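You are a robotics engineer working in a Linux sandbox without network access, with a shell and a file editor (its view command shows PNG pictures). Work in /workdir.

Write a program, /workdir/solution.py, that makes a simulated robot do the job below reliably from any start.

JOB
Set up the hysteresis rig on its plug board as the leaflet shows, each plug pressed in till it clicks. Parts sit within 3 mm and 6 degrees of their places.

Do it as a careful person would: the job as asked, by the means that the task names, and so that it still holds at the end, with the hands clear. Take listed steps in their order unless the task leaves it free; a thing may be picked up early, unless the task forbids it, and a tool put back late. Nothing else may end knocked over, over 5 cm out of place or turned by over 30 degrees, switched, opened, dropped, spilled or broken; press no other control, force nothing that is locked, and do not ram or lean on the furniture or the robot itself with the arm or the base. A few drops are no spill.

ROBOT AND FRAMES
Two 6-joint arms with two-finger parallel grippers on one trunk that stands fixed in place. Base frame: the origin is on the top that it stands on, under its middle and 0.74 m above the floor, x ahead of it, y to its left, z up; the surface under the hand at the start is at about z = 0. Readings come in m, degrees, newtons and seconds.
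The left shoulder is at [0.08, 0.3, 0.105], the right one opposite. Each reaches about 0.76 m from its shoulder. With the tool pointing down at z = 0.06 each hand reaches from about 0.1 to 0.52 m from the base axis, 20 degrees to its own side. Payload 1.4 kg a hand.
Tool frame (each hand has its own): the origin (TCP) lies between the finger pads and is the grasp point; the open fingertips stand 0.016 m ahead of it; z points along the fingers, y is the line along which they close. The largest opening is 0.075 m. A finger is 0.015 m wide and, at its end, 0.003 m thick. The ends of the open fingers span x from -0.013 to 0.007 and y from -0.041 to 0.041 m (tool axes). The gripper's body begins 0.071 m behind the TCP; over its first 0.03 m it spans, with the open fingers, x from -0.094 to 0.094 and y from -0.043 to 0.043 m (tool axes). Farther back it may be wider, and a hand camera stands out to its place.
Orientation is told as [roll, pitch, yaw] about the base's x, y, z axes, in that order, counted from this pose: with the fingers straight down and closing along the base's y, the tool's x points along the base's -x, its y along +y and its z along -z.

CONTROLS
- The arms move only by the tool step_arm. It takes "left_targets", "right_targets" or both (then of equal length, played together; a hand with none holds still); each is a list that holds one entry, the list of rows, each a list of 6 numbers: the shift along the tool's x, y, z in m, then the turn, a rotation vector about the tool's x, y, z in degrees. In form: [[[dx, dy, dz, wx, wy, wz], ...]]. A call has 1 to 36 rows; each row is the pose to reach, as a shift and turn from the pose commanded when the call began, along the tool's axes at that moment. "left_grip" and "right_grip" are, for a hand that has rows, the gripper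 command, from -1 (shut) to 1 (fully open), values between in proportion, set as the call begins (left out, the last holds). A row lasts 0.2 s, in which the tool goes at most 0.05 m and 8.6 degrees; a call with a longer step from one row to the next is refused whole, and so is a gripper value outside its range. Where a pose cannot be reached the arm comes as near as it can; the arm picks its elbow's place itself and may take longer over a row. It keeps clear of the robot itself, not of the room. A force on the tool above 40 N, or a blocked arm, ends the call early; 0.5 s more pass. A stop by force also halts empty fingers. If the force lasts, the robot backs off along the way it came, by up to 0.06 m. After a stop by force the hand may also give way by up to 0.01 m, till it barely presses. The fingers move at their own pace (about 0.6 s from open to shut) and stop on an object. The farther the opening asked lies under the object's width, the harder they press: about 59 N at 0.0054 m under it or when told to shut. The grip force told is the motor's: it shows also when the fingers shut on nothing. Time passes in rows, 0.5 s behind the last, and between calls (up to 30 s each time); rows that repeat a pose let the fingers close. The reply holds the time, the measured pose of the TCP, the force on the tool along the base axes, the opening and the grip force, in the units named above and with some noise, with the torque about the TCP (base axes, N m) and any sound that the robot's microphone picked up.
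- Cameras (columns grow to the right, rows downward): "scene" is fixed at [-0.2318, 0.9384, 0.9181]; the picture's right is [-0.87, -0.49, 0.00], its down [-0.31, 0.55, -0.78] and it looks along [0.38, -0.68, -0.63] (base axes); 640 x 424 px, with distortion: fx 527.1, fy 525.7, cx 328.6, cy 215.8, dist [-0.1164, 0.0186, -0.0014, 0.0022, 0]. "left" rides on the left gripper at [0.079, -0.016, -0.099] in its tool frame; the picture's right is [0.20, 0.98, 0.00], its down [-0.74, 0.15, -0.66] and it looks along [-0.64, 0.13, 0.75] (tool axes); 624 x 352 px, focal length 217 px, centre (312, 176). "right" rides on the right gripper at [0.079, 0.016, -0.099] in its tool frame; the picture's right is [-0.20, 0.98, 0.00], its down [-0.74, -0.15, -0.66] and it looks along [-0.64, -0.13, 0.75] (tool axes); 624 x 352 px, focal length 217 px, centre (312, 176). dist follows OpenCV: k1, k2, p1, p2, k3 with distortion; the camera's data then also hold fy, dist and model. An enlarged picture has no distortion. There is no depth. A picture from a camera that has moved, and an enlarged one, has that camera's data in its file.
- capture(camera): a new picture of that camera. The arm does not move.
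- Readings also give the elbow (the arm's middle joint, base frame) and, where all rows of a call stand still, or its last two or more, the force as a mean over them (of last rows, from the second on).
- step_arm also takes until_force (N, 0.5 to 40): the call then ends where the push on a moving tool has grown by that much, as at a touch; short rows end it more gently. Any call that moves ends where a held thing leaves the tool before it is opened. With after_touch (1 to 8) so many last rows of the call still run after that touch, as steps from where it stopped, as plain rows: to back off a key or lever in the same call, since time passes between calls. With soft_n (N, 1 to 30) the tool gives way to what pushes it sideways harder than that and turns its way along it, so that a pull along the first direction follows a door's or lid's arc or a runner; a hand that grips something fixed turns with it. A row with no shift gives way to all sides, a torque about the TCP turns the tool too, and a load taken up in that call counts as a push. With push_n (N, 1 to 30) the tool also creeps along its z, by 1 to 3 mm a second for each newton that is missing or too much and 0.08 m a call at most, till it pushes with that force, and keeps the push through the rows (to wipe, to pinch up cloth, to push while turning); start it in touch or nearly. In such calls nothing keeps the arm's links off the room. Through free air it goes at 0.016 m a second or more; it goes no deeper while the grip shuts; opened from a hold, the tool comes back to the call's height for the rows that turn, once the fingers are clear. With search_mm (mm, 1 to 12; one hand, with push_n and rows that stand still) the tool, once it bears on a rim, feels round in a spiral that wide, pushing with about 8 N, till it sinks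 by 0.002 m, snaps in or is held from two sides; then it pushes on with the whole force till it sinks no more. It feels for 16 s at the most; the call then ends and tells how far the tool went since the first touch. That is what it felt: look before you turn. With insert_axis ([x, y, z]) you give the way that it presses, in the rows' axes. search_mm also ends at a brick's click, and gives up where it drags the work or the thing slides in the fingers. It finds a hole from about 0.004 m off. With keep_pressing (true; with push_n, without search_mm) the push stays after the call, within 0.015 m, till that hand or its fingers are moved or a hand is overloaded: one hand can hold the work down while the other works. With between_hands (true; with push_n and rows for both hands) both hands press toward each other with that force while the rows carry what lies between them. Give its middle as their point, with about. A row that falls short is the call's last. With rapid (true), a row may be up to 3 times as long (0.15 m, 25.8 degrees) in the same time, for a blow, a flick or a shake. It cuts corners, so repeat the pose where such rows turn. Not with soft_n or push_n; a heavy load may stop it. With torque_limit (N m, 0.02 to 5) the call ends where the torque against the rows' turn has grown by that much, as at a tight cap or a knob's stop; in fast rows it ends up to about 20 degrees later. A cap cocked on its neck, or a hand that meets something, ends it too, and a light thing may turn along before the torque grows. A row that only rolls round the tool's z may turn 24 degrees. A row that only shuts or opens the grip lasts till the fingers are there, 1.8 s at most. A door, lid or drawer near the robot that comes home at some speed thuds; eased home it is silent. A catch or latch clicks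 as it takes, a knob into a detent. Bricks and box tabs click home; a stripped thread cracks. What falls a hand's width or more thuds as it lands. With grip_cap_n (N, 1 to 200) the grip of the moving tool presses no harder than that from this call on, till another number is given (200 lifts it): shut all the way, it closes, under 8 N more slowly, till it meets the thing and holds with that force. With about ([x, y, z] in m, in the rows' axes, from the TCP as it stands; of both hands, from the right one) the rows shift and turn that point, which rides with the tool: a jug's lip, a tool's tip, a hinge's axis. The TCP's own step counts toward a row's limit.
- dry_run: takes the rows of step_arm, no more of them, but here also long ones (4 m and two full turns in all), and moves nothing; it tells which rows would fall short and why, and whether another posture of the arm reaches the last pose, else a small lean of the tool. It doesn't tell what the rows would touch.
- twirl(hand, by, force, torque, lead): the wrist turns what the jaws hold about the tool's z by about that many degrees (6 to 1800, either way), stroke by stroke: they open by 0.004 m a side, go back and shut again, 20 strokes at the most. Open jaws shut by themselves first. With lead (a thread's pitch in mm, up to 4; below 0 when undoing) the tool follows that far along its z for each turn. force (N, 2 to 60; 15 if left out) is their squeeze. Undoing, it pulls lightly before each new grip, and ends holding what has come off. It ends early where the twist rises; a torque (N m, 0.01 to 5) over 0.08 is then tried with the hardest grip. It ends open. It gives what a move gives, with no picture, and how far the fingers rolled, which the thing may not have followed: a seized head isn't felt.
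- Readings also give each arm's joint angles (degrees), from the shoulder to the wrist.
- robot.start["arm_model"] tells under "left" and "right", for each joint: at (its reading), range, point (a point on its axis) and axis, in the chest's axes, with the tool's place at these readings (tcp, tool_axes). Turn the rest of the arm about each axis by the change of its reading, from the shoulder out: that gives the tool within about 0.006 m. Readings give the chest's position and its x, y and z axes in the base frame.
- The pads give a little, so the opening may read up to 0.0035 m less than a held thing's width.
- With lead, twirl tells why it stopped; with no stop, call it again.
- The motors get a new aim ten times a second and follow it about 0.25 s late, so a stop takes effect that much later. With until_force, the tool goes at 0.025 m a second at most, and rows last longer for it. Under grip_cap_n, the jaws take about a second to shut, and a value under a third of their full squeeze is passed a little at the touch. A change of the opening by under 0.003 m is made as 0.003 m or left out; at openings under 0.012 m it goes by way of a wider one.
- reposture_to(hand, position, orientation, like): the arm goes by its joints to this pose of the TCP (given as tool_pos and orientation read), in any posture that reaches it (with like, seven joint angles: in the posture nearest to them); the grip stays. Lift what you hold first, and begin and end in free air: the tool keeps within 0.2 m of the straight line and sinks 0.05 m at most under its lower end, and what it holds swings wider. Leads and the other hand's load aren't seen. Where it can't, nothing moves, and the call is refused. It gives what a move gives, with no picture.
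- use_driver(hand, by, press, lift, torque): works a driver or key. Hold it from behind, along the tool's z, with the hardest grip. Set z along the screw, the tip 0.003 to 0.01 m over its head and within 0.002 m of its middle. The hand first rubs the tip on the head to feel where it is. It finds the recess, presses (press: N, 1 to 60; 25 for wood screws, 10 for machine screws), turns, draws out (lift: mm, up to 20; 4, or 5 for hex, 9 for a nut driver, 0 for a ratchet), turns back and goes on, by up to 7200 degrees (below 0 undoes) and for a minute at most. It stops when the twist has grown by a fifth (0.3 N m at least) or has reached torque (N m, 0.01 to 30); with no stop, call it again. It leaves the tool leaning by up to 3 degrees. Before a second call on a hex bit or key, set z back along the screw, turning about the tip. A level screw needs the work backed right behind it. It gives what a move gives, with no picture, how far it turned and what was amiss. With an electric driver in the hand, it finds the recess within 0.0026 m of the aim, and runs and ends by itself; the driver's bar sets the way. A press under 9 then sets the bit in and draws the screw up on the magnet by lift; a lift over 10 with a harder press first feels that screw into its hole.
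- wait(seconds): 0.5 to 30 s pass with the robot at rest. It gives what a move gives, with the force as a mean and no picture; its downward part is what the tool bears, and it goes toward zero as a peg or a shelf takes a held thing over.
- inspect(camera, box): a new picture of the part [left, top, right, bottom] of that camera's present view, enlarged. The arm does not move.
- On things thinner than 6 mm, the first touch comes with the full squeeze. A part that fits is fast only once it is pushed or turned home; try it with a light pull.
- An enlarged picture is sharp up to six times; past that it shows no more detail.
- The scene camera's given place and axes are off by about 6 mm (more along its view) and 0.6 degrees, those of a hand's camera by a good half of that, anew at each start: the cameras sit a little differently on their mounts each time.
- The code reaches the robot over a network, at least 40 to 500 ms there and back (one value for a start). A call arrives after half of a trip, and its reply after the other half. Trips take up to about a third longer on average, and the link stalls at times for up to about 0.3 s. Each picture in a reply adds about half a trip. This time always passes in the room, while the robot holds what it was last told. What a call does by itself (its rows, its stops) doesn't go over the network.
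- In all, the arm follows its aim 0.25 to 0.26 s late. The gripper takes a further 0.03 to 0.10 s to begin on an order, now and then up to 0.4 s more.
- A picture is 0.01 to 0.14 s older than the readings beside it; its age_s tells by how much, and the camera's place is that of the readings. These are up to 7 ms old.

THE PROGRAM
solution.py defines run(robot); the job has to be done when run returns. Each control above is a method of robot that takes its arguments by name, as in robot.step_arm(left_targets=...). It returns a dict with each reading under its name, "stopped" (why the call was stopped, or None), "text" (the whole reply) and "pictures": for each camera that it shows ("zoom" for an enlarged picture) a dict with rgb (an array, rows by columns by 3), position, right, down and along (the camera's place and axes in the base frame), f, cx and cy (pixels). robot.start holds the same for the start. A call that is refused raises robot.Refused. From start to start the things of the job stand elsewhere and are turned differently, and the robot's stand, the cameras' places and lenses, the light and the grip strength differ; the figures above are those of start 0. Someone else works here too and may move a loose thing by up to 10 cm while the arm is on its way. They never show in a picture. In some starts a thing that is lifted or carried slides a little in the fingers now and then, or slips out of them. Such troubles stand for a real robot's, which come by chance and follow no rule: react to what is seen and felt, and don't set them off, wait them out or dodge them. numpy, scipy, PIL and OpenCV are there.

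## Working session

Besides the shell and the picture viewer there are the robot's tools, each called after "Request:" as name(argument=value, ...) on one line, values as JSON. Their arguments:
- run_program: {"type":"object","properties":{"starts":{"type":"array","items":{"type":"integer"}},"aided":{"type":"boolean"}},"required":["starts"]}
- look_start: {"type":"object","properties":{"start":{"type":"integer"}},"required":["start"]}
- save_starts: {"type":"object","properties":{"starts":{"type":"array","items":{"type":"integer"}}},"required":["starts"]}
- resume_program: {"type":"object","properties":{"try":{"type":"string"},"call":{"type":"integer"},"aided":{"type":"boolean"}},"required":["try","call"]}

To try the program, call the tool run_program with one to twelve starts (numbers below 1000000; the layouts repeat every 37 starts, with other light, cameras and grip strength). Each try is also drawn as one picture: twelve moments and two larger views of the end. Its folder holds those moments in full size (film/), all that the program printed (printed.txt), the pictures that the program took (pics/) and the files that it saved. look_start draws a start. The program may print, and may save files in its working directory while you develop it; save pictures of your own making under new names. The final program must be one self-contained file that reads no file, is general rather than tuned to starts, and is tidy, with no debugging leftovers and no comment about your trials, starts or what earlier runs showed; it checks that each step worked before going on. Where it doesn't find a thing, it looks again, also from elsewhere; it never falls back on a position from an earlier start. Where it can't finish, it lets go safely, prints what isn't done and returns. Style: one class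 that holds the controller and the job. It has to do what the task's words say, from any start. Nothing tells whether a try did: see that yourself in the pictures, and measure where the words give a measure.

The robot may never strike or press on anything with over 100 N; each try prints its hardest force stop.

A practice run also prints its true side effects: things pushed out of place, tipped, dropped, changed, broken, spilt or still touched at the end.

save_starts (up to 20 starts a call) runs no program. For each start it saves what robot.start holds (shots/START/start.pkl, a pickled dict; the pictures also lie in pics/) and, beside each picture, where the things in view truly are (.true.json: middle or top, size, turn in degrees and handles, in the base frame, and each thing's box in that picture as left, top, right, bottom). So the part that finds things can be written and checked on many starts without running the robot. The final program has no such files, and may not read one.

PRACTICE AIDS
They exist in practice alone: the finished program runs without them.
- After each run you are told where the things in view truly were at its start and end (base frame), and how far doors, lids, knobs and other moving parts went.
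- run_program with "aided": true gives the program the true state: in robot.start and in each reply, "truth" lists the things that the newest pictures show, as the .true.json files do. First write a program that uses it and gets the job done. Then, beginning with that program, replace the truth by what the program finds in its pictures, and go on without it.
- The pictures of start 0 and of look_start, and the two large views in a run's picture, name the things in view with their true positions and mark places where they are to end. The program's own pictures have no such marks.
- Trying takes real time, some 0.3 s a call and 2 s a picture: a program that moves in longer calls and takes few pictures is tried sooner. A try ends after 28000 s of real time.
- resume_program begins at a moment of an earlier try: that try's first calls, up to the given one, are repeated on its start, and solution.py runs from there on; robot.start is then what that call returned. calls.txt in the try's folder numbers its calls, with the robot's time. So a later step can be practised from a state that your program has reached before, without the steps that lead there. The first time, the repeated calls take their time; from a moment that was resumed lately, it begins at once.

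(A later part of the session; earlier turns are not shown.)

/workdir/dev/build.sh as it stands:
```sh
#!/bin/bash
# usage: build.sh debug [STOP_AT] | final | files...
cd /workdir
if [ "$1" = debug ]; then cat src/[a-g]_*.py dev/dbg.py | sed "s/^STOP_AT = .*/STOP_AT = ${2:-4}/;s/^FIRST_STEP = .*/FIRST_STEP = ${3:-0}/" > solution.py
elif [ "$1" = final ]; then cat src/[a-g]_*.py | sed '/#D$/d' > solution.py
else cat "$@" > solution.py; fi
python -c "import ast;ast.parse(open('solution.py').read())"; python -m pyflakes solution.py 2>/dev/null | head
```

Request:
run_program(starts=[25,26,27,28,29,30,31,32,33,34,35,36])

```text
start 25: the program ran to its end; ended at 1077 s after 601 calls; force stops 0; side effects: none; picture: runs/043_start25/film.png
truly, at the start (base frame, m): plug board middle [0.382, -0.047, 0.019], turned -91.0 degrees; ferrite core middle [0.464, 0.306, 0.043], turned 173.0 degrees; red coil middle [0.367, 0.215, 0.028], turned -167.0 degrees; blue coil middle [0.311, 0.341, 0.026], turned -85.0 degrees; ferrite yoke middle [0.312, 0.246, 0.022], turned -84.0 degrees; fuse plug middle [0.355, -0.392, 0.027], turned -90.0 degrees; yellow resistor plug middle [0.289, -0.34, 0.027], turned -90.0 degrees; orange resistor plug middle [0.421, -0.288, 0.027], turned -90.0 degrees; capacitor plug middle [0.355, -0.288, 0.027], turned -90.0 degrees; link plug middle [0.249, -0.236, 0.009], turned 21.0 degrees; link plug middle [0.289, -0.392, 0.027], turned -90.0 degrees; link plug middle [0.355, -0.34, 0.027], turned -90.0 degrees; link plug middle [0.412, -0.235, 0.011], turned 89.0 degrees; link plug middle [0.296, -0.472, 0.009], turned 129.0 degrees; plug block middle [0.355, -0.34, 0.01], turned -90.0 degrees; coil board middle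 [0.38, 0.253, 0.004], turned -84.0 degrees
truly, at the end (base frame, m): plug board middle [0.382, -0.047, 0.019], turned -91.0 degrees; ferrite core middle [0.421, -0.047, 0.061], turned 89.0 degrees; red coil middle [0.422, -0.013, 0.066], turned 89.0 degrees; blue coil middle [0.421, -0.081, 0.066], turned -1.0 degrees; ferrite yoke middle [0.422, -0.047, 0.103], turned 89.0 degrees; fuse plug middle [0.424, 0.093, 0.034], turned -91.0 degrees; yellow resistor plug middle [0.332, 0.074, 0.034], turned 89.0 degrees; orange resistor plug middle [0.42, -0.187, 0.033], turned -91.0 degrees; capacitor plug middle [0.328, -0.166, 0.034], turned -91.0 degrees; link plug middle [0.329, -0.106, 0.033], turned -91.0 degrees; link plug middle [0.423, 0.045, 0.033], turned -91.0 degrees; link plug middle [0.331, 0.014, 0.034], turned -91.0 degrees; link plug middle [0.421, -0.139, 0.034], turned 89.0 degrees; link plug middle [0.33, -0.046, 0.033], turned 89.0 degrees; blue t-shirt middle [0.287, 0.523, 0.044], its own corners (two of the hem, then the upper outer ends) [[0.193, 0.514, 0.003], [0.297, 0.541, 0.002], [0.206, 0.394, 0.012], [0.218, 0.582, 0.001]], the middle of its top edge [0.397, 0.49, 0.005], 12% lying open; plug block middle [0.356, -0.336, 0.01], turned -90.0 degrees
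The hysteresis rig is set up.

start 26: the program ran to its end; ended at 1135 s after 709 calls; force stops 0; side effects: none; picture: runs/043_start26/film.png
truly, at the start (base frame, m): plug board middle [0.306, -0.093, 0.019], turned -173.0 degrees; ferrite core middle [0.457, 0.183, 0.043], turned 36.0 degrees; red coil middle [0.387, 0.197, 0.028], turned -87.0 degrees; blue coil middle [0.311, 0.153, 0.028], turned -86.0 degrees; ferrite yoke middle [0.454, 0.317, 0.022], turned 2.0 degrees; fuse plug middle [0.355, -0.392, 0.027], turned -90.0 degrees; yellow resistor plug middle [0.435, -0.449, 0.009], turned -106.0 degrees; orange resistor plug middle [0.421, -0.288, 0.027], turned -90.0 degrees; capacitor plug middle [0.355, -0.288, 0.027], turned -90.0 degrees; link plug middle [0.289, -0.288, 0.027], turned -90.0 degrees; link plug middle [0.213, -0.397, 0.009], turned 90.0 degrees; link plug middle [0.276, -0.456, 0.009], turned 8.0 degrees; link plug middle [0.383, -0.215, 0.009], turned -143.0 degrees; link plug middle [0.25, -0.236, 0.009], turned -7.0 degrees; coil board middle [0.38, 0.239, 0.004], turned -87.0 degrees; plug block middle [0.355, -0.34, 0.01], turned -90.0 degrees
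truly, at the end (base frame, m): plug board middle [0.296, -0.096, 0.019], turned -173.0 degrees; ferrite core middle [0.301, -0.136, 0.061], turned 7.0 degrees; red coil middle [0.335, -0.133, 0.066], turned -173.0 degrees; blue coil middle [0.268, -0.14, 0.066], turned -173.0 degrees; ferrite yoke middle [0.302, -0.136, 0.103], turned -174.0 degrees; fuse plug middle [0.44, -0.119, 0.033], turned 7.0 degrees; yellow resistor plug middle [0.409, -0.03, 0.034], turned -173.0 degrees; orange resistor plug middle [0.162, -0.152, 0.033], turned -173.0 degrees; capacitor plug middle [0.171, -0.059, 0.034], turned 7.0 degrees; link plug middle [0.35, -0.037, 0.033], turned -173.0 degrees; link plug middle [0.392, -0.125, 0.034], turned 7.0 degrees; link plug middle [0.23, -0.052, 0.034], turned -173.0 degrees; link plug middle [0.29, -0.044, 0.033], turned -173.0 degrees; link plug middle [0.209, -0.147, 0.034], turned -173.0 degrees; blue t-shirt middle [0.287, 0.523, 0.044], its own corners (two of the hem, then the upper outer ends) [[0.193, 0.514, 0.003], [0.297, 0.541, 0.002], [0.206, 0.394, 0.012], [0.218, 0.582, 0.001]], the middle of its top edge [0.397, 0.49, 0.005], 12% lying open; plug block middle [0.354, -0.343, 0.01], turned -89.0 degrees
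Looking again: the arm fell short
The hysteresis rig is set up.

start 27: the program ran to its end; ended at 1157 s after 1038 calls; force stops 0; side effects: none; picture: runs/043_start27/film.png
truly, at the start (base frame, m): plug board middle [0.27, -0.138, 0.019], turned -2.0 degrees; ferrite core middle [0.407, 0.221, 0.043], turned 178.0 degrees; red coil middle [0.316, 0.259, 0.028], turned -4.0 degrees; blue coil middle [0.37, 0.148, 0.028], turned 158.0 degrees; ferrite yoke middle [0.21, 0.205, 0.019], turned -6.0 degrees; fuse plug middle [0.303, -0.413, 0.027], turned -89.0 degrees; yellow resistor plug middle [0.237, -0.362, 0.027], turned -89.0 degrees; orange resistor plug middle [0.368, -0.309, 0.027], turned -89.0 degrees; capacitor plug middle [0.302, -0.309, 0.027], turned -89.0 degrees; link plug middle [0.236, -0.31, 0.027], turned -89.0 degrees; link plug middle [0.237, -0.414, 0.027], turned -89.0 degrees; link plug middle [0.437, -0.389, 0.009], turned 2.0 degrees; link plug middle [0.369, -0.413, 0.027], turned -89.0 degrees; coil board middle [0.304, 0.237, 0.004], turned -102.0 degrees; plug block middle [0.303, -0.361, 0.01], turned -89.0 degrees; hysteresis rig leaflet middle [0.558, -0.218, 0.133], turned -88.0 degrees
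truly, at the end (base frame, m): plug board middle [0.27, -0.138, 0.019], turned -2.0 degrees; ferrite core middle [0.407, 0.221, 0.043], turned 178.0 degrees; red coil middle [0.316, 0.259, 0.028], turned -4.0 degrees; blue coil middle [0.37, 0.148, 0.028], turned 158.0 degrees; ferrite yoke middle [0.21, 0.205, 0.019], turned -6.0 degrees; fuse plug middle [0.303, -0.413, 0.027], turned -89.0 degrees; yellow resistor plug middle [0.237, -0.362, 0.027], turned -89.0 degrees; orange resistor plug middle [0.368, -0.309, 0.027], turned -89.0 degrees; capacitor plug middle [0.302, -0.309, 0.027], turned -89.0 degrees; link plug middle [0.236, -0.31, 0.027], turned -89.0 degrees; link plug middle [0.237, -0.414, 0.027], turned -89.0 degrees; link plug middle [0.149, -0.405, 0.009], turned 30.0 degrees; link plug middle [0.437, -0.389, 0.009], turned 2.0 degrees; link plug middle [0.369, -0.413, 0.027], turned -89.0 degrees; blue t-shirt middle [0.237, 0.523, 0.044], its own corners (two of the hem, then the upper outer ends) [[0.143, 0.514, 0.003], [0.247, 0.541, 0.002], [0.156, 0.394, 0.012], [0.168, 0.582, 0.001]], the middle of its top edge [0.347, 0.49, 0.005], 12% lying open; plug block middle [0.303, -0.361, 0.01], turned -89.0 degrees
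Looking again: the plug board does not show
Looking again: the plug board does not show
Looking again: the plug board does not show
Looking again: the plug board does not show
Looking again: the plug board does not show
Looking again: the plug board does not show
Looking again: the plug board does not show
Looking again: the plug board does not show
Looking again: the plug board does not show
Looking again: the plug board does not show
Looking again: the plug board does not show
Looking again: the plug board does not show
Looking again: the plug board does not show
Looking again: the plug board does not show
Not in place: link plug, link plug, link plug, link plug, link plug, fuse plug, yellow resistor plug, orange resistor plug, capacitor plug, ferrite core, red coil, blue coil, ferrite yoke

start 28: the program ran to its end; ended at 1077 s after 562 calls; force stops 0; side effects: none; picture: runs/043_start28/film.png
truly, at the start (base frame, m): plug board middle [0.344, 0.054, 0.019], turned -89.0 degrees; ferrite core middle [0.455, 0.472, 0.01], turned 5.0 degrees; red coil middle [0.266, 0.371, 0.028], turned 65.0 degrees; blue coil middle [0.28, 0.295, 0.028], turned 6.0 degrees; ferrite yoke middle [0.44, 0.297, 0.022], turned -139.0 degrees; fuse plug middle [0.346, -0.283, 0.027], turned -93.0 degrees; yellow resistor plug middle [0.283, -0.228, 0.027], turned -93.0 degrees; orange resistor plug middle [0.417, -0.183, 0.027], turned -93.0 degrees; capacitor plug middle [0.351, -0.179, 0.027], turned -93.0 degrees; link plug middle [0.285, -0.176, 0.027], turned -93.0 degrees; link plug middle [0.28, -0.28, 0.027], turned -93.0 degrees; link plug middle [0.318, -0.369, 0.009], turned -69.0 degrees; link plug middle [0.406, -0.366, 0.009], turned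 -138.0 degrees; link plug middle [0.502, -0.284, 0.009], turned 16.0 degrees; coil board middle [0.355, 0.34, 0.004], turned -90.0 degrees; plug block middle [0.349, -0.231, 0.01], turned -93.0 degrees
truly, at the end (base frame, m): plug board middle [0.344, 0.054, 0.019], turned -89.0 degrees; ferrite core middle [0.383, 0.054, 0.061], turned 91.0 degrees; red coil middle [0.382, 0.088, 0.066], turned 1.0 degrees; blue coil middle [0.384, 0.02, 0.066], turned -89.0 degrees; ferrite yoke middle [0.384, 0.054, 0.103], turned 91.0 degrees; fuse plug middle [0.382, 0.195, 0.033], turned 91.0 degrees; yellow resistor plug middle [0.29, 0.173, 0.033], turned 91.0 degrees; orange resistor plug middle [0.386, -0.085, 0.034], turned -89.0 degrees; link plug middle [0.383, 0.147, 0.033], turned -89.0 degrees; link plug middle [0.291, 0.113, 0.033], turned -89.0 degrees; link plug middle [0.292, 0.053, 0.034], turned 91.0 degrees; link plug middle [0.385, -0.037, 0.033], turned 91.0 degrees; link plug middle [0.293, -0.007, 0.033], turned -89.0 degrees; yellow lens cloth middle [0.28, -0.532, 0.021], its own corners [[0.246, -0.451, 0.001], [0.237, -0.524, 0.018], [0.296, -0.665, 0.001], [0.249, -0.548, 0.028]], 18% lying open; blue t-shirt middle [0.287, 0.623, 0.044], its own corners (two of the hem, then the upper outer ends) [[0.193, 0.614, 0.003], [0.297, 0.641, 0.002], [0.206, 0.494, 0.012], [0.218, 0.682, 0.001]], the middle of its top edge [0.397, 0.59, 0.005], 12% lying open; coil board middle [0.355, 0.34, 0.004], turned -90.0 degrees
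The hysteresis rig is set up.

start 29: the program ran to its end; ended at 1032 s after 536 calls; force stops 0; side effects: none; picture: runs/043_start29/film.png
truly, at the start (base frame, m): plug board middle [0.375, -0.05, 0.019], turned -90.0 degrees; ferrite core middle [0.435, 0.318, 0.043], turned -84.0 degrees; red coil middle [0.272, 0.171, 0.028], turned 27.0 degrees; blue coil middle [0.359, 0.275, 0.028], turned 114.0 degrees; ferrite yoke middle [0.263, 0.299, 0.019], turned -40.0 degrees; fuse plug middle [0.208, -0.396, 0.009], turned -10.0 degrees; yellow resistor plug middle [0.289, -0.34, 0.027], turned -90.0 degrees; orange resistor plug middle [0.421, -0.288, 0.027], turned -90.0 degrees; capacitor plug middle [0.355, -0.288, 0.027], turned -90.0 degrees; link plug middle [0.289, -0.288, 0.027], turned -90.0 degrees; link plug middle [0.289, -0.392, 0.027], turned -90.0 degrees; link plug middle [0.328, -0.237, 0.013], turned -90.0 degrees; link plug middle [0.421, -0.34, 0.027], turned -90.0 degrees; link plug middle [0.41, -0.237, 0.013], turned 90.0 degrees; plug block middle [0.355, -0.34, 0.01], turned -90.0 degrees; coil board middle [0.361, 0.252, 0.004], turned -89.0 degrees
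truly, at the end (base frame, m): plug board middle [0.375, -0.05, 0.019], turned -90.0 degrees; ferrite core middle [0.414, -0.049, 0.061], turned -90.0 degrees; red coil middle [0.415, -0.015, 0.066], turned 0.0 degrees; blue coil middle [0.415, -0.083, 0.066], turned 180.0 degrees; ferrite yoke middle [0.414, -0.049, 0.103], turned -90.0 degrees; yellow resistor plug middle [0.323, 0.07, 0.033], turned 90.0 degrees; orange resistor plug middle [0.415, -0.19, 0.034], turned 90.0 degrees; capacitor plug middle [0.322, -0.17, 0.034], turned -90.0 degrees; link plug middle [0.323, 0.01, 0.033], turned -90.0 degrees; link plug middle [0.415, 0.042, 0.033], turned -90.0 degrees; link plug middle [0.323, -0.11, 0.034], turned -90.0 degrees; link plug middle [0.415, -0.142, 0.033], turned -90.0 degrees; link plug middle [0.323, -0.05, 0.033], turned 90.0 degrees; blue t-shirt middle [0.287, 0.523, 0.044], its own corners (two of the hem, then the upper outer ends) [[0.193, 0.514, 0.003], [0.297, 0.541, 0.002], [0.206, 0.394, 0.012], [0.218, 0.582, 0.001]], the middle of its top edge [0.397, 0.49, 0.005], 12% lying open; plug block middle [0.355, -0.341, 0.01], turned -90.0 degrees; yellow lens cloth middle [0.28, -0.632, 0.022], its own corners [[0.246, -0.551, 0.001], [0.237, -0.624, 0.018], [0.296, -0.765, 0.001], [0.249, -0.648, 0.028]], 18% lying open
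The hysteresis rig is set up.

start 30: the program ran to its end; ended at 992 s after 588 calls; force stops 0; side effects: none; picture: runs/043_start30/film.png
truly, at the start (base frame, m): plug board middle [0.366, -0.045, 0.019], turned -90.0 degrees; ferrite core middle [0.466, 0.294, 0.043], turned -68.0 degrees; red coil middle [0.376, 0.2, 0.028], turned -92.0 degrees; blue coil middle [0.357, 0.29, 0.028], turned 89.0 degrees; ferrite yoke middle [0.295, 0.266, 0.022], turned -108.0 degrees; fuse plug middle [0.409, -0.474, 0.009], turned -7.0 degrees; yellow resistor plug middle [0.262, -0.231, 0.009], turned 52.0 degrees; orange resistor plug middle [0.421, -0.288, 0.027], turned -90.0 degrees; capacitor plug middle [0.364, -0.233, 0.009], turned 141.0 degrees; link plug middle [0.207, -0.322, 0.009], turned -17.0 degrees; link plug middle [0.289, -0.392, 0.027], turned -90.0 degrees; link plug middle [0.355, -0.34, 0.027], turned -90.0 degrees; link plug middle [0.421, -0.34, 0.027], turned -90.0 degrees; link plug middle [0.48, -0.428, 0.009], turned 70.0 degrees; plug block middle [0.355, -0.34, 0.01], turned -90.0 degrees; coil board middle [0.373, 0.243, 0.004], turned -92.0 degrees
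truly, at the end (base frame, m): plug board middle [0.366, -0.045, 0.019], turned -90.0 degrees; ferrite core middle [0.406, -0.045, 0.061], turned -90.0 degrees; red coil middle [0.406, -0.011, 0.066], turned -90.0 degrees; blue coil middle [0.405, -0.079, 0.066], turned 0.0 degrees; ferrite yoke middle [0.406, -0.045, 0.103], turned 90.0 degrees; fuse plug middle [0.407, 0.095, 0.034], turned -90.0 degrees; yellow resistor plug middle [0.315, 0.075, 0.033], turned 90.0 degrees; orange resistor plug middle [0.406, -0.185, 0.034], turned 90.0 degrees; capacitor plug middle [0.314, -0.165, 0.033], turned 90.0 degrees; link plug middle [0.314, -0.105, 0.033], turned -90.0 degrees; link plug middle [0.407, 0.047, 0.033], turned -90.0 degrees; link plug middle [0.315, 0.015, 0.033], turned -90.0 degrees; link plug middle [0.406, -0.137, 0.033], turned -90.0 degrees; link plug middle [0.314, -0.045, 0.033], turned 90.0 degrees; blue t-shirt middle [0.287, 0.523, 0.044], its own corners (two of the hem, then the upper outer ends) [[0.193, 0.514, 0.003], [0.297, 0.541, 0.002], [0.206, 0.394, 0.012], [0.218, 0.582, 0.001]], the middle of its top edge [0.397, 0.49, 0.005], 12% lying open; plug block middle [0.355, -0.339, 0.01], turned -91.0 degrees
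The hysteresis rig is set up.

start 31: the program ran to its end; ended at 1174 s after 643 calls; force stops 0; side effects: none; picture: runs/043_start31/film.png
truly, at the start (base frame, m): plug board middle [0.316, 0.064, 0.019], turned -176.0 degrees; ferrite core middle [0.437, 0.386, 0.043], turned -128.0 degrees; red coil middle [0.39, 0.286, 0.028], turned 168.0 degrees; blue coil middle [0.241, 0.384, 0.025], turned -8.0 degrees; ferrite yoke middle [0.303, 0.252, 0.022], turned -42.0 degrees; fuse plug middle [0.355, -0.292, 0.027], turned -90.0 degrees; yellow resistor plug middle [0.289, -0.24, 0.027], turned -90.0 degrees; orange resistor plug middle [0.421, -0.188, 0.027], turned -90.0 degrees; capacitor plug middle [0.386, -0.113, 0.009], turned 67.0 degrees; link plug middle [0.289, -0.188, 0.027], turned -90.0 degrees; link plug middle [0.289, -0.292, 0.027], turned -90.0 degrees; link plug middle [0.355, -0.24, 0.027], turned -90.0 degrees; link plug middle [0.263, -0.344, 0.009], turned -3.0 degrees; link plug middle [0.479, -0.299, 0.009], turned -95.0 degrees; coil board middle [0.358, 0.317, 0.004], turned -91.0 degrees; plug block middle [0.355, -0.24, 0.01], turned -90.0 degrees
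truly, at the end (base frame, m): plug board middle [0.317, 0.064, 0.019], turned -176.0 degrees; red coil middle [0.354, 0.027, 0.066], turned 94.0 degrees; blue coil middle [0.286, 0.023, 0.066], turned -86.0 degrees; ferrite yoke middle [0.321, 0.025, 0.103], turned 4.0 degrees; fuse plug middle [0.459, 0.035, 0.033], turned -176.0 degrees; yellow resistor plug middle [0.432, 0.126, 0.033], turned -176.0 degrees; orange resistor plug middle [0.18, 0.013, 0.034], turned 4.0 degrees; capacitor plug middle [0.193, 0.107, 0.033], turned -176.0 degrees; link plug middle [0.411, 0.032, 0.033], turned -176.0 degrees; link plug middle [0.313, 0.116, 0.034], turned 4.0 degrees; link plug middle [0.372, 0.121, 0.033], turned 4.0 degrees; link plug middle [0.253, 0.112, 0.034], turned -176.0 degrees; link plug middle [0.228, 0.017, 0.034], turned 4.0 degrees; yellow lens cloth middle [0.28, -0.532, 0.022], its own corners [[0.246, -0.451, 0.001], [0.237, -0.524, 0.018], [0.296, -0.665, 0.001], [0.249, -0.548, 0.028]], 18% lying open; blue t-shirt middle [0.287, 0.623, 0.044], its own corners (two of the hem, then the upper outer ends) [[0.193, 0.614, 0.003], [0.297, 0.641, 0.002], [0.206, 0.494, 0.012], [0.218, 0.682, 0.001]], the middle of its top edge [0.397, 0.59, 0.005], 12% lying open; coil board middle [0.358, 0.317, 0.004], turned -91.0 degrees
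Looking again: there is no free way
The hysteresis rig is set up.

start 32: the program ran to its end; ended at 1137 s after 702 calls; force stops 0; side effects: none; picture: runs/043_start32/film.png
truly, at the start (base frame, m): plug board middle [0.324, -0.014, 0.019], turned 180.0 degrees; ferrite core middle [0.301, 0.239, 0.043], turned 172.0 degrees; red coil middle [0.378, 0.165, 0.028], turned -164.0 degrees; blue coil middle [0.266, 0.312, 0.025], turned 110.0 degrees; ferrite yoke middle [0.386, 0.289, 0.022], turned 76.0 degrees; fuse plug middle [0.42, -0.47, 0.009], turned -19.0 degrees; yellow resistor plug middle [0.289, -0.34, 0.027], turned -90.0 degrees; orange resistor plug middle [0.482, -0.22, 0.009], turned 18.0 degrees; capacitor plug middle [0.23, -0.316, 0.009], turned -93.0 degrees; link plug middle [0.289, -0.288, 0.027], turned -90.0 degrees; link plug middle [0.289, -0.392, 0.027], turned -90.0 degrees; link plug middle [0.355, -0.34, 0.027], turned -90.0 degrees; link plug middle [0.372, -0.196, 0.009], turned 59.0 degrees; link plug middle [0.421, -0.392, 0.027], turned -90.0 degrees; plug block middle [0.355, -0.34, 0.01], turned -90.0 degrees; coil board middle [0.379, 0.228, 0.004], turned -83.0 degrees
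truly, at the end (base frame, m): plug board middle [0.323, -0.014, 0.019], turned 180.0 degrees; ferrite core middle [0.323, -0.053, 0.061], turned 180.0 degrees; red coil middle [0.357, -0.054, 0.066], turned 90.0 degrees; blue coil middle [0.289, -0.053, 0.066], turned -90.0 degrees; ferrite yoke middle [0.323, -0.053, 0.103], turned -1.0 degrees; fuse plug middle [0.463, -0.055, 0.033], turned 180.0 degrees; yellow resistor plug middle [0.444, 0.037, 0.034], turned 0.0 degrees; orange resistor plug middle [0.183, -0.053, 0.034], turned 180.0 degrees; link plug middle [0.415, -0.055, 0.033], turned 180.0 degrees; link plug middle [0.324, 0.038, 0.033], turned 0.0 degrees; link plug middle [0.384, 0.038, 0.034], turned 0.0 degrees; link plug middle [0.264, 0.038, 0.033], turned 180.0 degrees; blue t-shirt middle [0.287, 0.523, 0.044], its own corners (two of the hem, then the upper outer ends) [[0.193, 0.514, 0.003], [0.297, 0.541, 0.002], [0.206, 0.394, 0.012], [0.218, 0.582, 0.001]], the middle of its top edge [0.397, 0.49, 0.005], 12% lying open; plug block middle [0.355, -0.341, 0.01], turned -90.0 degrees; yellow lens cloth middle [0.28, -0.632, 0.022], its own corners [[0.246, -0.551, 0.001], [0.237, -0.624, 0.018], [0.296, -0.765, 0.001], [0.249, -0.648, 0.028]], 18% lying open; coil board middle [0.379, 0.228, 0.004], turned -83.0 degrees
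Looking again: the arm fell short
The hysteresis rig is set up.

start 33: the program ran to its end; ended at 759 s after 528 calls; force stops 0; side effects: none; picture: runs/043_start33/film.png
truly, at the start (base frame, m): plug board middle [0.34, 0.056, 0.019], turned -86.0 degrees; ferrite core middle [0.421, 0.379, 0.043], turned 67.0 degrees; red coil middle [0.36, 0.318, 0.028], turned -91.0 degrees; blue coil middle [0.343, 0.418, 0.028], turned 99.0 degrees; ferrite yoke middle [0.256, 0.345, 0.019], turned -136.0 degrees; fuse plug middle [0.353, -0.276, 0.027], turned -91.0 degrees; yellow resistor plug middle [0.288, -0.223, 0.027], turned -91.0 degrees; orange resistor plug middle [0.421, -0.174, 0.027], turned -91.0 degrees; capacitor plug middle [0.259, -0.357, 0.009], turned 41.0 degrees; link plug middle [0.289, -0.171, 0.027], turned -91.0 degrees; link plug middle [0.287, -0.275, 0.027], turned -91.0 degrees; link plug middle [0.354, -0.224, 0.027], turned -91.0 degrees; link plug middle [0.42, -0.226, 0.027], turned -91.0 degrees; link plug middle [0.201, -0.218, 0.009], turned 123.0 degrees; coil board middle [0.356, 0.361, 0.004], turned -91.0 degrees; plug block middle [0.354, -0.224, 0.01], turned -91.0 degrees
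truly, at the end (base frame, m): plug board middle [0.34, 0.056, 0.019], turned -86.0 degrees; ferrite core middle [0.38, 0.059, 0.061], turned -86.0 degrees; red coil middle [0.377, 0.093, 0.066], turned -86.0 degrees; blue coil middle [0.383, 0.025, 0.066], turned -86.0 degrees; ferrite yoke middle [0.38, 0.059, 0.103], turned 94.0 degrees; fuse plug middle [0.37, 0.199, 0.033], turned -86.0 degrees; yellow resistor plug middle [0.28, 0.172, 0.034], turned 94.0 degrees; orange resistor plug middle [0.391, -0.08, 0.034], turned -86.0 degrees; capacitor plug middle [0.298, -0.067, 0.033], turned -86.0 degrees; link plug middle [0.373, 0.151, 0.034], turned -86.0 degrees; link plug middle [0.387, -0.032, 0.033], turned -86.0 degrees; link plug middle [0.288, 0.052, 0.033], turned 94.0 degrees; link plug middle [0.284, 0.112, 0.033], turned -86.0 degrees; link plug middle [0.293, -0.007, 0.033], turned -86.0 degrees; yellow lens cloth middle [0.28, -0.532, 0.022], its own corners [[0.246, -0.451, 0.001], [0.237, -0.524, 0.018], [0.296, -0.665, 0.001], [0.249, -0.548, 0.028]], 18% lying open; coil board middle [0.356, 0.361, 0.004], turned -91.0 degrees
The hysteresis rig is set up.

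start 34: the program ran to its end; ended at 1242 s after 779 calls; force stops 0; side effects: none; picture: runs/043_start34/film.png
truly, at the start (base frame, m): plug board middle [0.349, 0.062, 0.019], turned -85.0 degrees; ferrite core middle [0.441, 0.282, 0.043], turned 33.0 degrees; red coil middle [0.366, 0.405, 0.028], turned -157.0 degrees; blue coil middle [0.46, 0.438, 0.026], turned -149.0 degrees; ferrite yoke middle [0.271, 0.383, 0.019], turned 25.0 degrees; fuse plug middle [0.354, -0.131, 0.009], turned 108.0 degrees; yellow resistor plug middle [0.212, -0.294, 0.009], turned 155.0 degrees; orange resistor plug middle [0.421, -0.188, 0.027], turned -90.0 degrees; capacitor plug middle [0.355, -0.188, 0.027], turned -90.0 degrees; link plug middle [0.423, -0.379, 0.009], turned 155.0 degrees; link plug middle [0.352, -0.357, 0.009], turned 98.0 degrees; link plug middle [0.224, -0.24, 0.009], turned 96.0 degrees; link plug middle [0.421, -0.24, 0.027], turned -90.0 degrees; link plug middle [0.421, -0.292, 0.027], turned -90.0 degrees; coil board middle [0.376, 0.344, 0.004], turned -93.0 degrees; plug block middle [0.355, -0.24, 0.01], turned -90.0 degrees
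truly, at the end (base frame, m): plug board middle [0.349, 0.062, 0.019], turned -85.0 degrees; ferrite core middle [0.389, 0.064, 0.061], turned -85.0 degrees; red coil middle [0.386, 0.098, 0.066], turned 95.0 degrees; blue coil middle [0.392, 0.03, 0.066], turned -175.0 degrees; ferrite yoke middle [0.389, 0.064, 0.103], turned -85.0 degrees; fuse plug middle [0.377, 0.204, 0.034], turned 95.0 degrees; yellow resistor plug middle [0.287, 0.177, 0.033], turned 95.0 degrees; orange resistor plug middle [0.401, -0.075, 0.033], turned 95.0 degrees; capacitor plug middle [0.307, -0.062, 0.033], turned -85.0 degrees; link plug middle [0.297, 0.057, 0.033], turned 95.0 degrees; link plug middle [0.396, -0.027, 0.033], turned 95.0 degrees; link plug middle [0.302, -0.002, 0.033], turned -85.0 degrees; link plug middle [0.381, 0.157, 0.033], turned -85.0 degrees; link plug middle [0.292, 0.117, 0.034], turned -85.0 degrees; yellow lens cloth middle [0.28, -0.532, 0.022], its own corners [[0.246, -0.451, 0.001], [0.237, -0.524, 0.018], [0.296, -0.665, 0.001], [0.249, -0.548, 0.028]], 18% lying open; coil board middle [0.376, 0.344, 0.004], turned -93.0 degrees
Looking again: there is no free way
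Looking again: the arm fell short
The hysteresis rig is set up.

start 35: the program ran to its end; ended at 1163 s after 571 calls; force stops 0; side effects: none; picture: runs/043_start35/film.png
truly, at the start (base frame, m): plug board middle [0.313, 0.083, 0.019], turned 154.0 degrees; ferrite core middle [0.424, 0.355, 0.043], turned -88.0 degrees; red coil middle [0.372, 0.333, 0.028], turned -5.0 degrees; blue coil middle [0.352, 0.394, 0.028], turned -88.0 degrees; ferrite yoke middle [0.29, 0.412, 0.019], turned -94.0 degrees; fuse plug middle [0.355, -0.292, 0.027], turned -90.0 degrees; yellow resistor plug middle [0.289, -0.24, 0.027], turned -90.0 degrees; orange resistor plug middle [0.481, -0.281, 0.009], turned -85.0 degrees; capacitor plug middle [0.355, -0.188, 0.027], turned -90.0 degrees; link plug middle [0.224, -0.156, 0.009], turned -104.0 degrees; link plug middle [0.289, -0.292, 0.027], turned -90.0 degrees; link plug middle [0.355, -0.24, 0.027], turned -90.0 degrees; link plug middle [0.334, -0.346, 0.009], turned 178.0 degrees; link plug middle [0.376, -0.371, 0.009], turned -127.0 degrees; coil board middle [0.349, 0.352, 0.004], turned -88.0 degrees; plug block middle [0.355, -0.24, 0.01], turned -90.0 degrees
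truly, at the end (base frame, m): plug board middle [0.313, 0.083, 0.019], turned 154.0 degrees; ferrite core middle [0.296, 0.047, 0.061], turned -26.0 degrees; red coil middle [0.327, 0.032, 0.066], turned 154.0 degrees; blue coil middle [0.266, 0.062, 0.066], turned 154.0 degrees; ferrite yoke middle [0.297, 0.047, 0.103], turned 154.0 degrees; fuse plug middle [0.422, -0.014, 0.034], turned 154.0 degrees; yellow resistor plug middle [0.444, 0.078, 0.033], turned -26.0 degrees; capacitor plug middle [0.227, 0.182, 0.034], turned 154.0 degrees; link plug middle [0.213, 0.087, 0.033], turned -26.0 degrees; link plug middle [0.336, 0.13, 0.033], turned -26.0 degrees; link plug middle [0.39, 0.104, 0.033], turned -26.0 degrees; link plug middle [0.378, 0.007, 0.034], turned 154.0 degrees; link plug middle [0.282, 0.156, 0.033], turned 154.0 degrees; yellow lens cloth middle [0.28, -0.532, 0.022], its own corners [[0.246, -0.451, 0.001], [0.237, -0.524, 0.018], [0.296, -0.665, 0.001], [0.249, -0.549, 0.028]], 18% lying open; coil board middle [0.349, 0.352, 0.004], turned -88.0 degrees; blue t-shirt middle [0.287, 0.623, 0.044], its own corners (two of the hem, then the upper outer ends) [[0.193, 0.614, 0.003], [0.297, 0.641, 0.002], [0.206, 0.494, 0.012], [0.218, 0.682, 0.001]], the middle of its top edge [0.397, 0.59, 0.005], 12% lying open
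The hysteresis rig is set up.

start 36: the program ran to its end; ended at 974 s after 606 calls; force stops 0; side effects: none; picture: runs/043_start36/film.png
truly, at the start (base frame, m): plug board middle [0.372, 0.058, 0.019], turned -90.0 degrees; ferrite core middle [0.505, 0.432, 0.01], turned -60.0 degrees; red coil middle [0.446, 0.315, 0.028], turned 166.0 degrees; blue coil middle [0.295, 0.424, 0.028], turned -85.0 degrees; ferrite yoke middle [0.247, 0.294, 0.019], turned 119.0 degrees; fuse plug middle [0.35, -0.292, 0.027], turned -91.0 degrees; yellow resistor plug middle [0.338, -0.133, 0.009], turned 114.0 degrees; orange resistor plug middle [0.48, -0.242, 0.009], turned -176.0 degrees; capacitor plug middle [0.353, -0.188, 0.027], turned -91.0 degrees; link plug middle [0.287, -0.187, 0.027], turned -91.0 degrees; link plug middle [0.284, -0.291, 0.027], turned -91.0 degrees; link plug middle [0.261, -0.129, 0.009], turned -23.0 degrees; link plug middle [0.418, -0.242, 0.027], turned -91.0 degrees; link plug middle [0.416, -0.294, 0.027], turned -91.0 degrees; plug block middle [0.352, -0.24, 0.01], turned -91.0 degrees; coil board middle [0.355, 0.34, 0.004], turned -90.0 degrees
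truly, at the end (base frame, m): plug board middle [0.372, 0.058, 0.019], turned -90.0 degrees; ferrite core middle [0.411, 0.058, 0.061], turned -90.0 degrees; red coil middle [0.411, 0.092, 0.066], turned 0.0 degrees; blue coil middle [0.411, 0.024, 0.066], turned 90.0 degrees; ferrite yoke middle [0.412, 0.058, 0.103], turned 90.0 degrees; fuse plug middle [0.411, 0.198, 0.033], turned 90.0 degrees; yellow resistor plug middle [0.319, 0.178, 0.033], turned 90.0 degrees; orange resistor plug middle [0.412, -0.082, 0.033], turned -90.0 degrees; capacitor plug middle [0.319, -0.062, 0.033], turned -90.0 degrees; link plug middle [0.411, 0.15, 0.033], turned -90.0 degrees; link plug middle [0.411, -0.034, 0.034], turned -90.0 degrees; link plug middle [0.32, -0.002, 0.033], turned -90.0 degrees; link plug middle [0.319, 0.118, 0.033], turned -90.0 degrees; link plug middle [0.32, 0.058, 0.033], turned -90.0 degrees; yellow lens cloth middle [0.28, -0.532, 0.022], its own corners [[0.246, -0.451, 0.001], [0.237, -0.524, 0.018], [0.296, -0.665, 0.001], [0.249, -0.548, 0.028]], 18% lying open; coil board middle [0.355, 0.34, 0.004], turned -90.0 degrees
The hysteresis rig is set up.
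```

```bash
cd /workdir; grep -n "#D\|trace" solution.py; ls runs/043_start27 runs/043_start27/pics | head -30; ls runs/043_start27/pics | wc -l
```

```text
1695:                alike = (np.linalg.norm(tools[:, :3, 3], axis=1) < 0.02) & (np.trace(tools[:, :3, :3], axis1=1, axis2=2) > 2.85)
runs/043_start27:
calls.txt
film
film.png
pics
printed.txt
solution.py

runs/043_start27/pics:
000_left.json
000_left.png
000_right.json
000_right.png
000_scene.json
000_scene.png
005_zoom.json
005_zoom.png
006_zoom.json
006_zoom.png
007_left.json
007_left.png
010_zoom.json
010_zoom.png
011_zoom.json
011_zoom.png
012_left.json
012_left.png
014_zoom.json
014_zoom.png
015_zoom.json
1518
```

View /workdir/runs/043_start27/film.png

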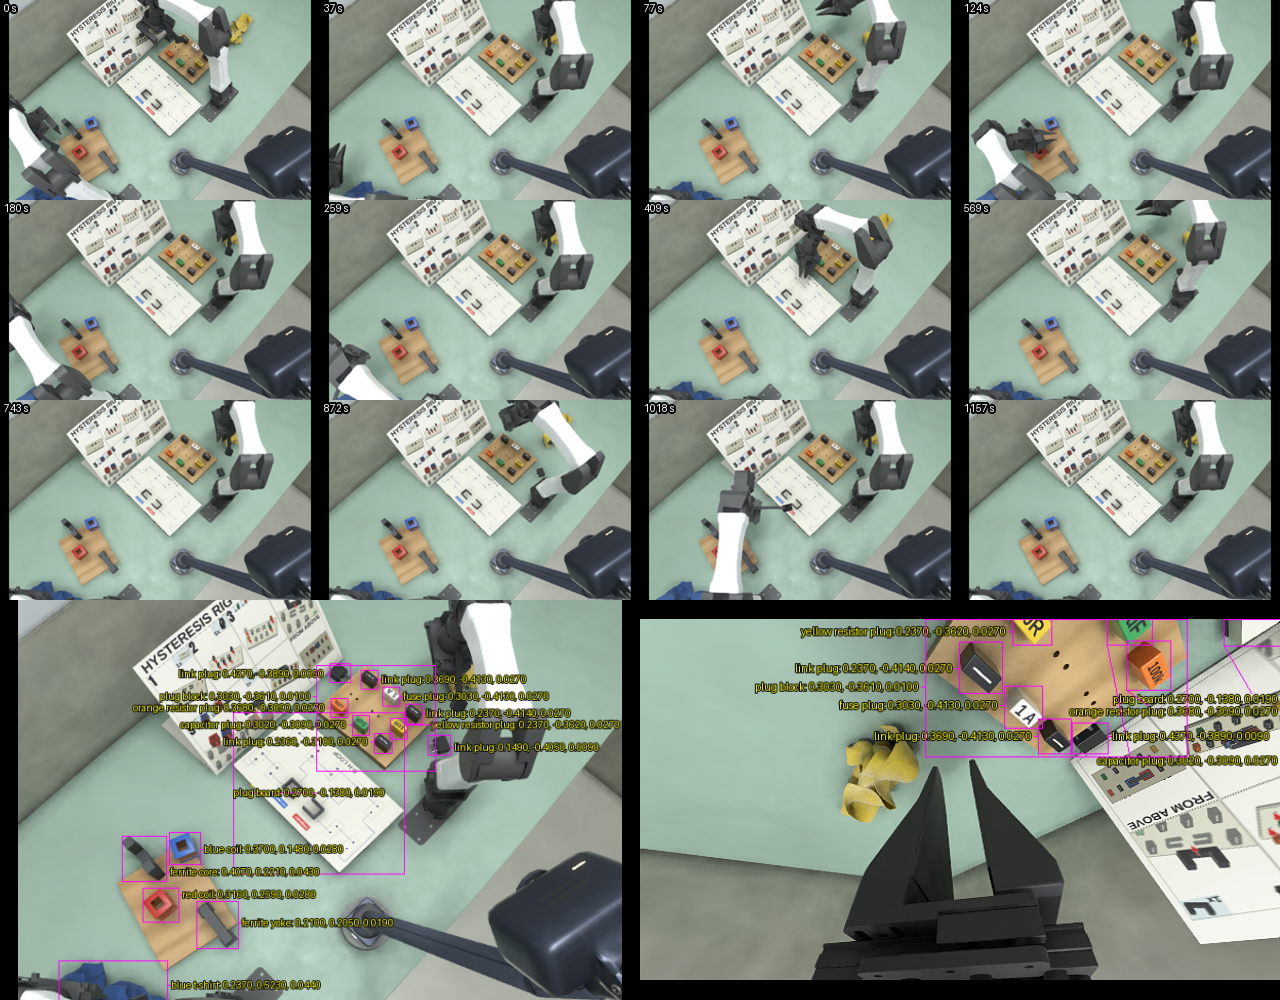

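```bash
cd /workdir; head -5 runs/043_start26/calls.txt | cut -c1-300; for s in 26 32 34; do echo == $s; grep -n -i "reach\|stop\|short\|block" runs/043_start$s/calls.txt | cut -c1-260 | head; done; bash dev/build.sh debug 1 0; cat dev/off.py; cat dev/dbg.py | head -90
```

```text
1 2.6 s step_arm
2 5.2 s step_arm
3 7.3 s step_arm
4 7.5 s inspect
5 7.6 s inspect
== 26
== 32
== 34
exec(open('/workdir/dev/rl.py').read())
import zlib,io
NAMES=dict(NAMES,**{k:k for k in PART_COUNTS})
class Off(HysteresisRig):
    def __init__(self): pass
    def trace(self,*a,**k): pass
    trace_move=trace_view=trace_fit=trace_parts=trace
def snaps(run): return sorted(int(f.split('_')[-1][:-2]) for f in glob.glob(rundir(run)+'/snap_*.z'))
def loadsnap(run,call):
    r=Off();vars(r).update(pickle.loads(zlib.decompress(open(f'{rundir(run)}/snap_{call}.z','rb').read())));return r
def first_snap(run,kind):
    """the first transfer snapshot at which this kind is picked"""
    last=None
    for l in open(rundir(run)+'/trace.txt'):
        w=l.split()
        if len(w)>3 and w[1]=='SNAP' and w[3]=='transfer': last=int(w[2])
        if len(w)>2 and w[1]=='pick' and w[2]==kind: return last


import pickle, time, traceback, zlib, base64
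np.set_printoptions(suppress=True, linewidth=200, precision=1)
def dd(A, B): return np.r_[(B[:3,3]-A[:3,3])*1000, Rotation.from_matrix(B[:3,:3]@A[:3,:3].T).as_rotvec()/DEG]
def fmt(v):
    if isinstance(v, np.ndarray) and v.shape == (4, 4): return f"{(v[:3,3]*1000).round().astype(int)} z{v[:3,2]} x{v[:3,0]}"
    if isinstance(v, (float, np.floating)): return f"{v:.3g}"
    if isinstance(v, list): return str(np.array(v))
    return str(v)
class Counted:
    def __init__(self, robot): self.r, self.start, self.Refused, self.n = robot, robot.start, robot.Refused, 0
    def __getattr__(self, name):
        def call(**kw):
            reply = getattr(self.r, name)(**kw); self.n += 1; return reply
        return call
RESUME = None
class Debug(HysteresisRig):
    def __init__(self, robot):
        self.out = open('trace.txt', 'w'); self.views = []; self.states = []; robot = Counted(robot)
        if RESUME:
            vars(self).update(pickle.loads(zlib.decompress(base64.b85decode(RESUME)))); self.robot = robot; robot.n = self.calls; self.resumed = True; self.snapshot('resume')
        else: HysteresisRig.__init__(self, robot); self.steps = self.steps[FIRST_STEP:]
    def save(self, tag):
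        self.calls = self.robot.n
        d = {k: v for k, v in vars(self).items() if k not in ('robot', 'out', 'views', 'states')}; d['reply'] = {k: v for k, v in self.reply.items() if k not in ('pictures', 'truth')}
        d['lens'] = {h: {**l, 'rgb': np.zeros(l['rgb'].shape, 'u1')} for h, l in self.lens.items()}
        open(f'snap_{self.calls}.z', 'wb').write(zlib.compress(pickle.dumps(d), 1)); print(f"{self.reply['time']:.0f} SNAP {self.calls} {tag}", file=self.out)
    def transfer(self, goals): self.save('transfer'); return HysteresisRig.transfer(self, goals)
    def insert(self, place, *a): self.place = place; self.save('insert'); return HysteresisRig.insert(self, place, *a)
    def survey(self):
        if vars(self).pop('resumed', False): return
        self.save('survey'); return HysteresisRig.survey(self)
    def recover(self):
        if 'resumed' not in vars(self): HysteresisRig.recover(self)
    def trace(self, *tags, **values):
        print(f"{self.reply['time']:.0f}", *tags, *(f"{k}={fmt(v)}" for k, v in values.items()), file=self.out, flush=True)
        if tags[0] in ('pick', 'place', 'TROUBLE'): self.snapshot(tags[0])
        if tags[0] == 'TROUBLE' and (STOP_AT and sum(s['tag'] == 'TROUBLE' for s in self.states) >= STOP_AT): raise KeyboardInterrupt
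    def snapshot(self, tag):
        self.states.append(dict(tag=tag, time=self.reply['time'], views=len(self.views), errors=self.errors, slabs=dict(self.slabs), mounts=self.mounts, cast=self.cast, joints=dict(self.joints), width=dict(self.width),
            parts=[dict(kind=p.kind, pose=p.pose, on=p.on, merit=p.merit, goal=next((i for i, g in enumerate(self.goals()) if g.part is p), None), held=bool(self.held and self.held.part is p)) for p in self.parts],
            held=self.held and {k: v for k, v in vars(self.held).items() if k != 'part'}, cloth=cv2.imencode('.png', (self.cloth*1000).astype('u1'))[1], shunned=list(self.shunned)))
    def trace_move(self, hand, rows, touching, options):
        r = self.reply; extra = ' | '.join(l for l in r['text'].split('\n') if l and not l.startswith(('left_', 'right_', 'chest', 'time', 'left joints', 'right joints')))
        self.trace('  move', hand[0], rows, 'T'*touching, dd(self.aim[hand], self.read[hand]), 'F', np.array(r[hand+'_force']), f"w{self.width[hand]*1000:.1f}", r['stopped'] or '', extra[:200])
    def trace_view(self, view):
        view.index = len(self.views)
        if not view.whole and len(self.slabs): self.trace('  pict', view.index, view.hand[0], dd(self.aim[view.hand], self.read[view.hand]))
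        self.views.append(dict(hand=view.hand, joints=view.joints, f=view.f, centre=view.centre, pose=view.pose, whole=view.whole, width=self.width[view.hand], tool=self.tool(view.hand), fits=[], time=self.reply['time'], state=len(self.states)))
    def trace_fit(self, view, kind, pose, found, obstacles, tag=''):
        self.views[view.index]['fits'].append(dict(kind=kind, before=pose, pose=found.pose, score=found.score, tag=tag, obstacles=[s.corners.astype('f4') for s in obstacles]))
        m = shift(*SHAPES[kind].middle) if kind in NAMES else inverse(pose) @ shift(*self.tool(view.hand)[:2, 3], pose[2, 3])
        self.trace(' fit', view.index, tag, kind, f"{found.score:.2f} n{found.count:.0f} c{found.share:.2f}", dd(pose @ m, found.pose @ m))
    def trace_parts(self):
        self.trace('parts', *(f"{p.kind}{'^'*bool(p.on)}:{p.merit:.2f}{(middle_of(p)*1000).round().astype(int)}" for p in self.parts)); self.snapshot('parts')
STOP_AT = 4
FIRST_STEP = 0
def run(robot):
    rig = Debug(robot)
    try: globals().get('experiment', Debug.work)(rig)
    except KeyboardInterrupt: print('stopped for debugging')
    except Exception: traceback.print_exc(limit=-4); print(traceback.format_exc(), file=rig.out)
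    finally:
        rig.snapshot('end'); rig.out.close(); pickle.dump(dict(views=rig.views, states=rig.states), open('log.pkl', 'wb'))
        print('done', sum(bool(g.home) for g in rig.goals()), 'cpu', round(time.process_time()))
```

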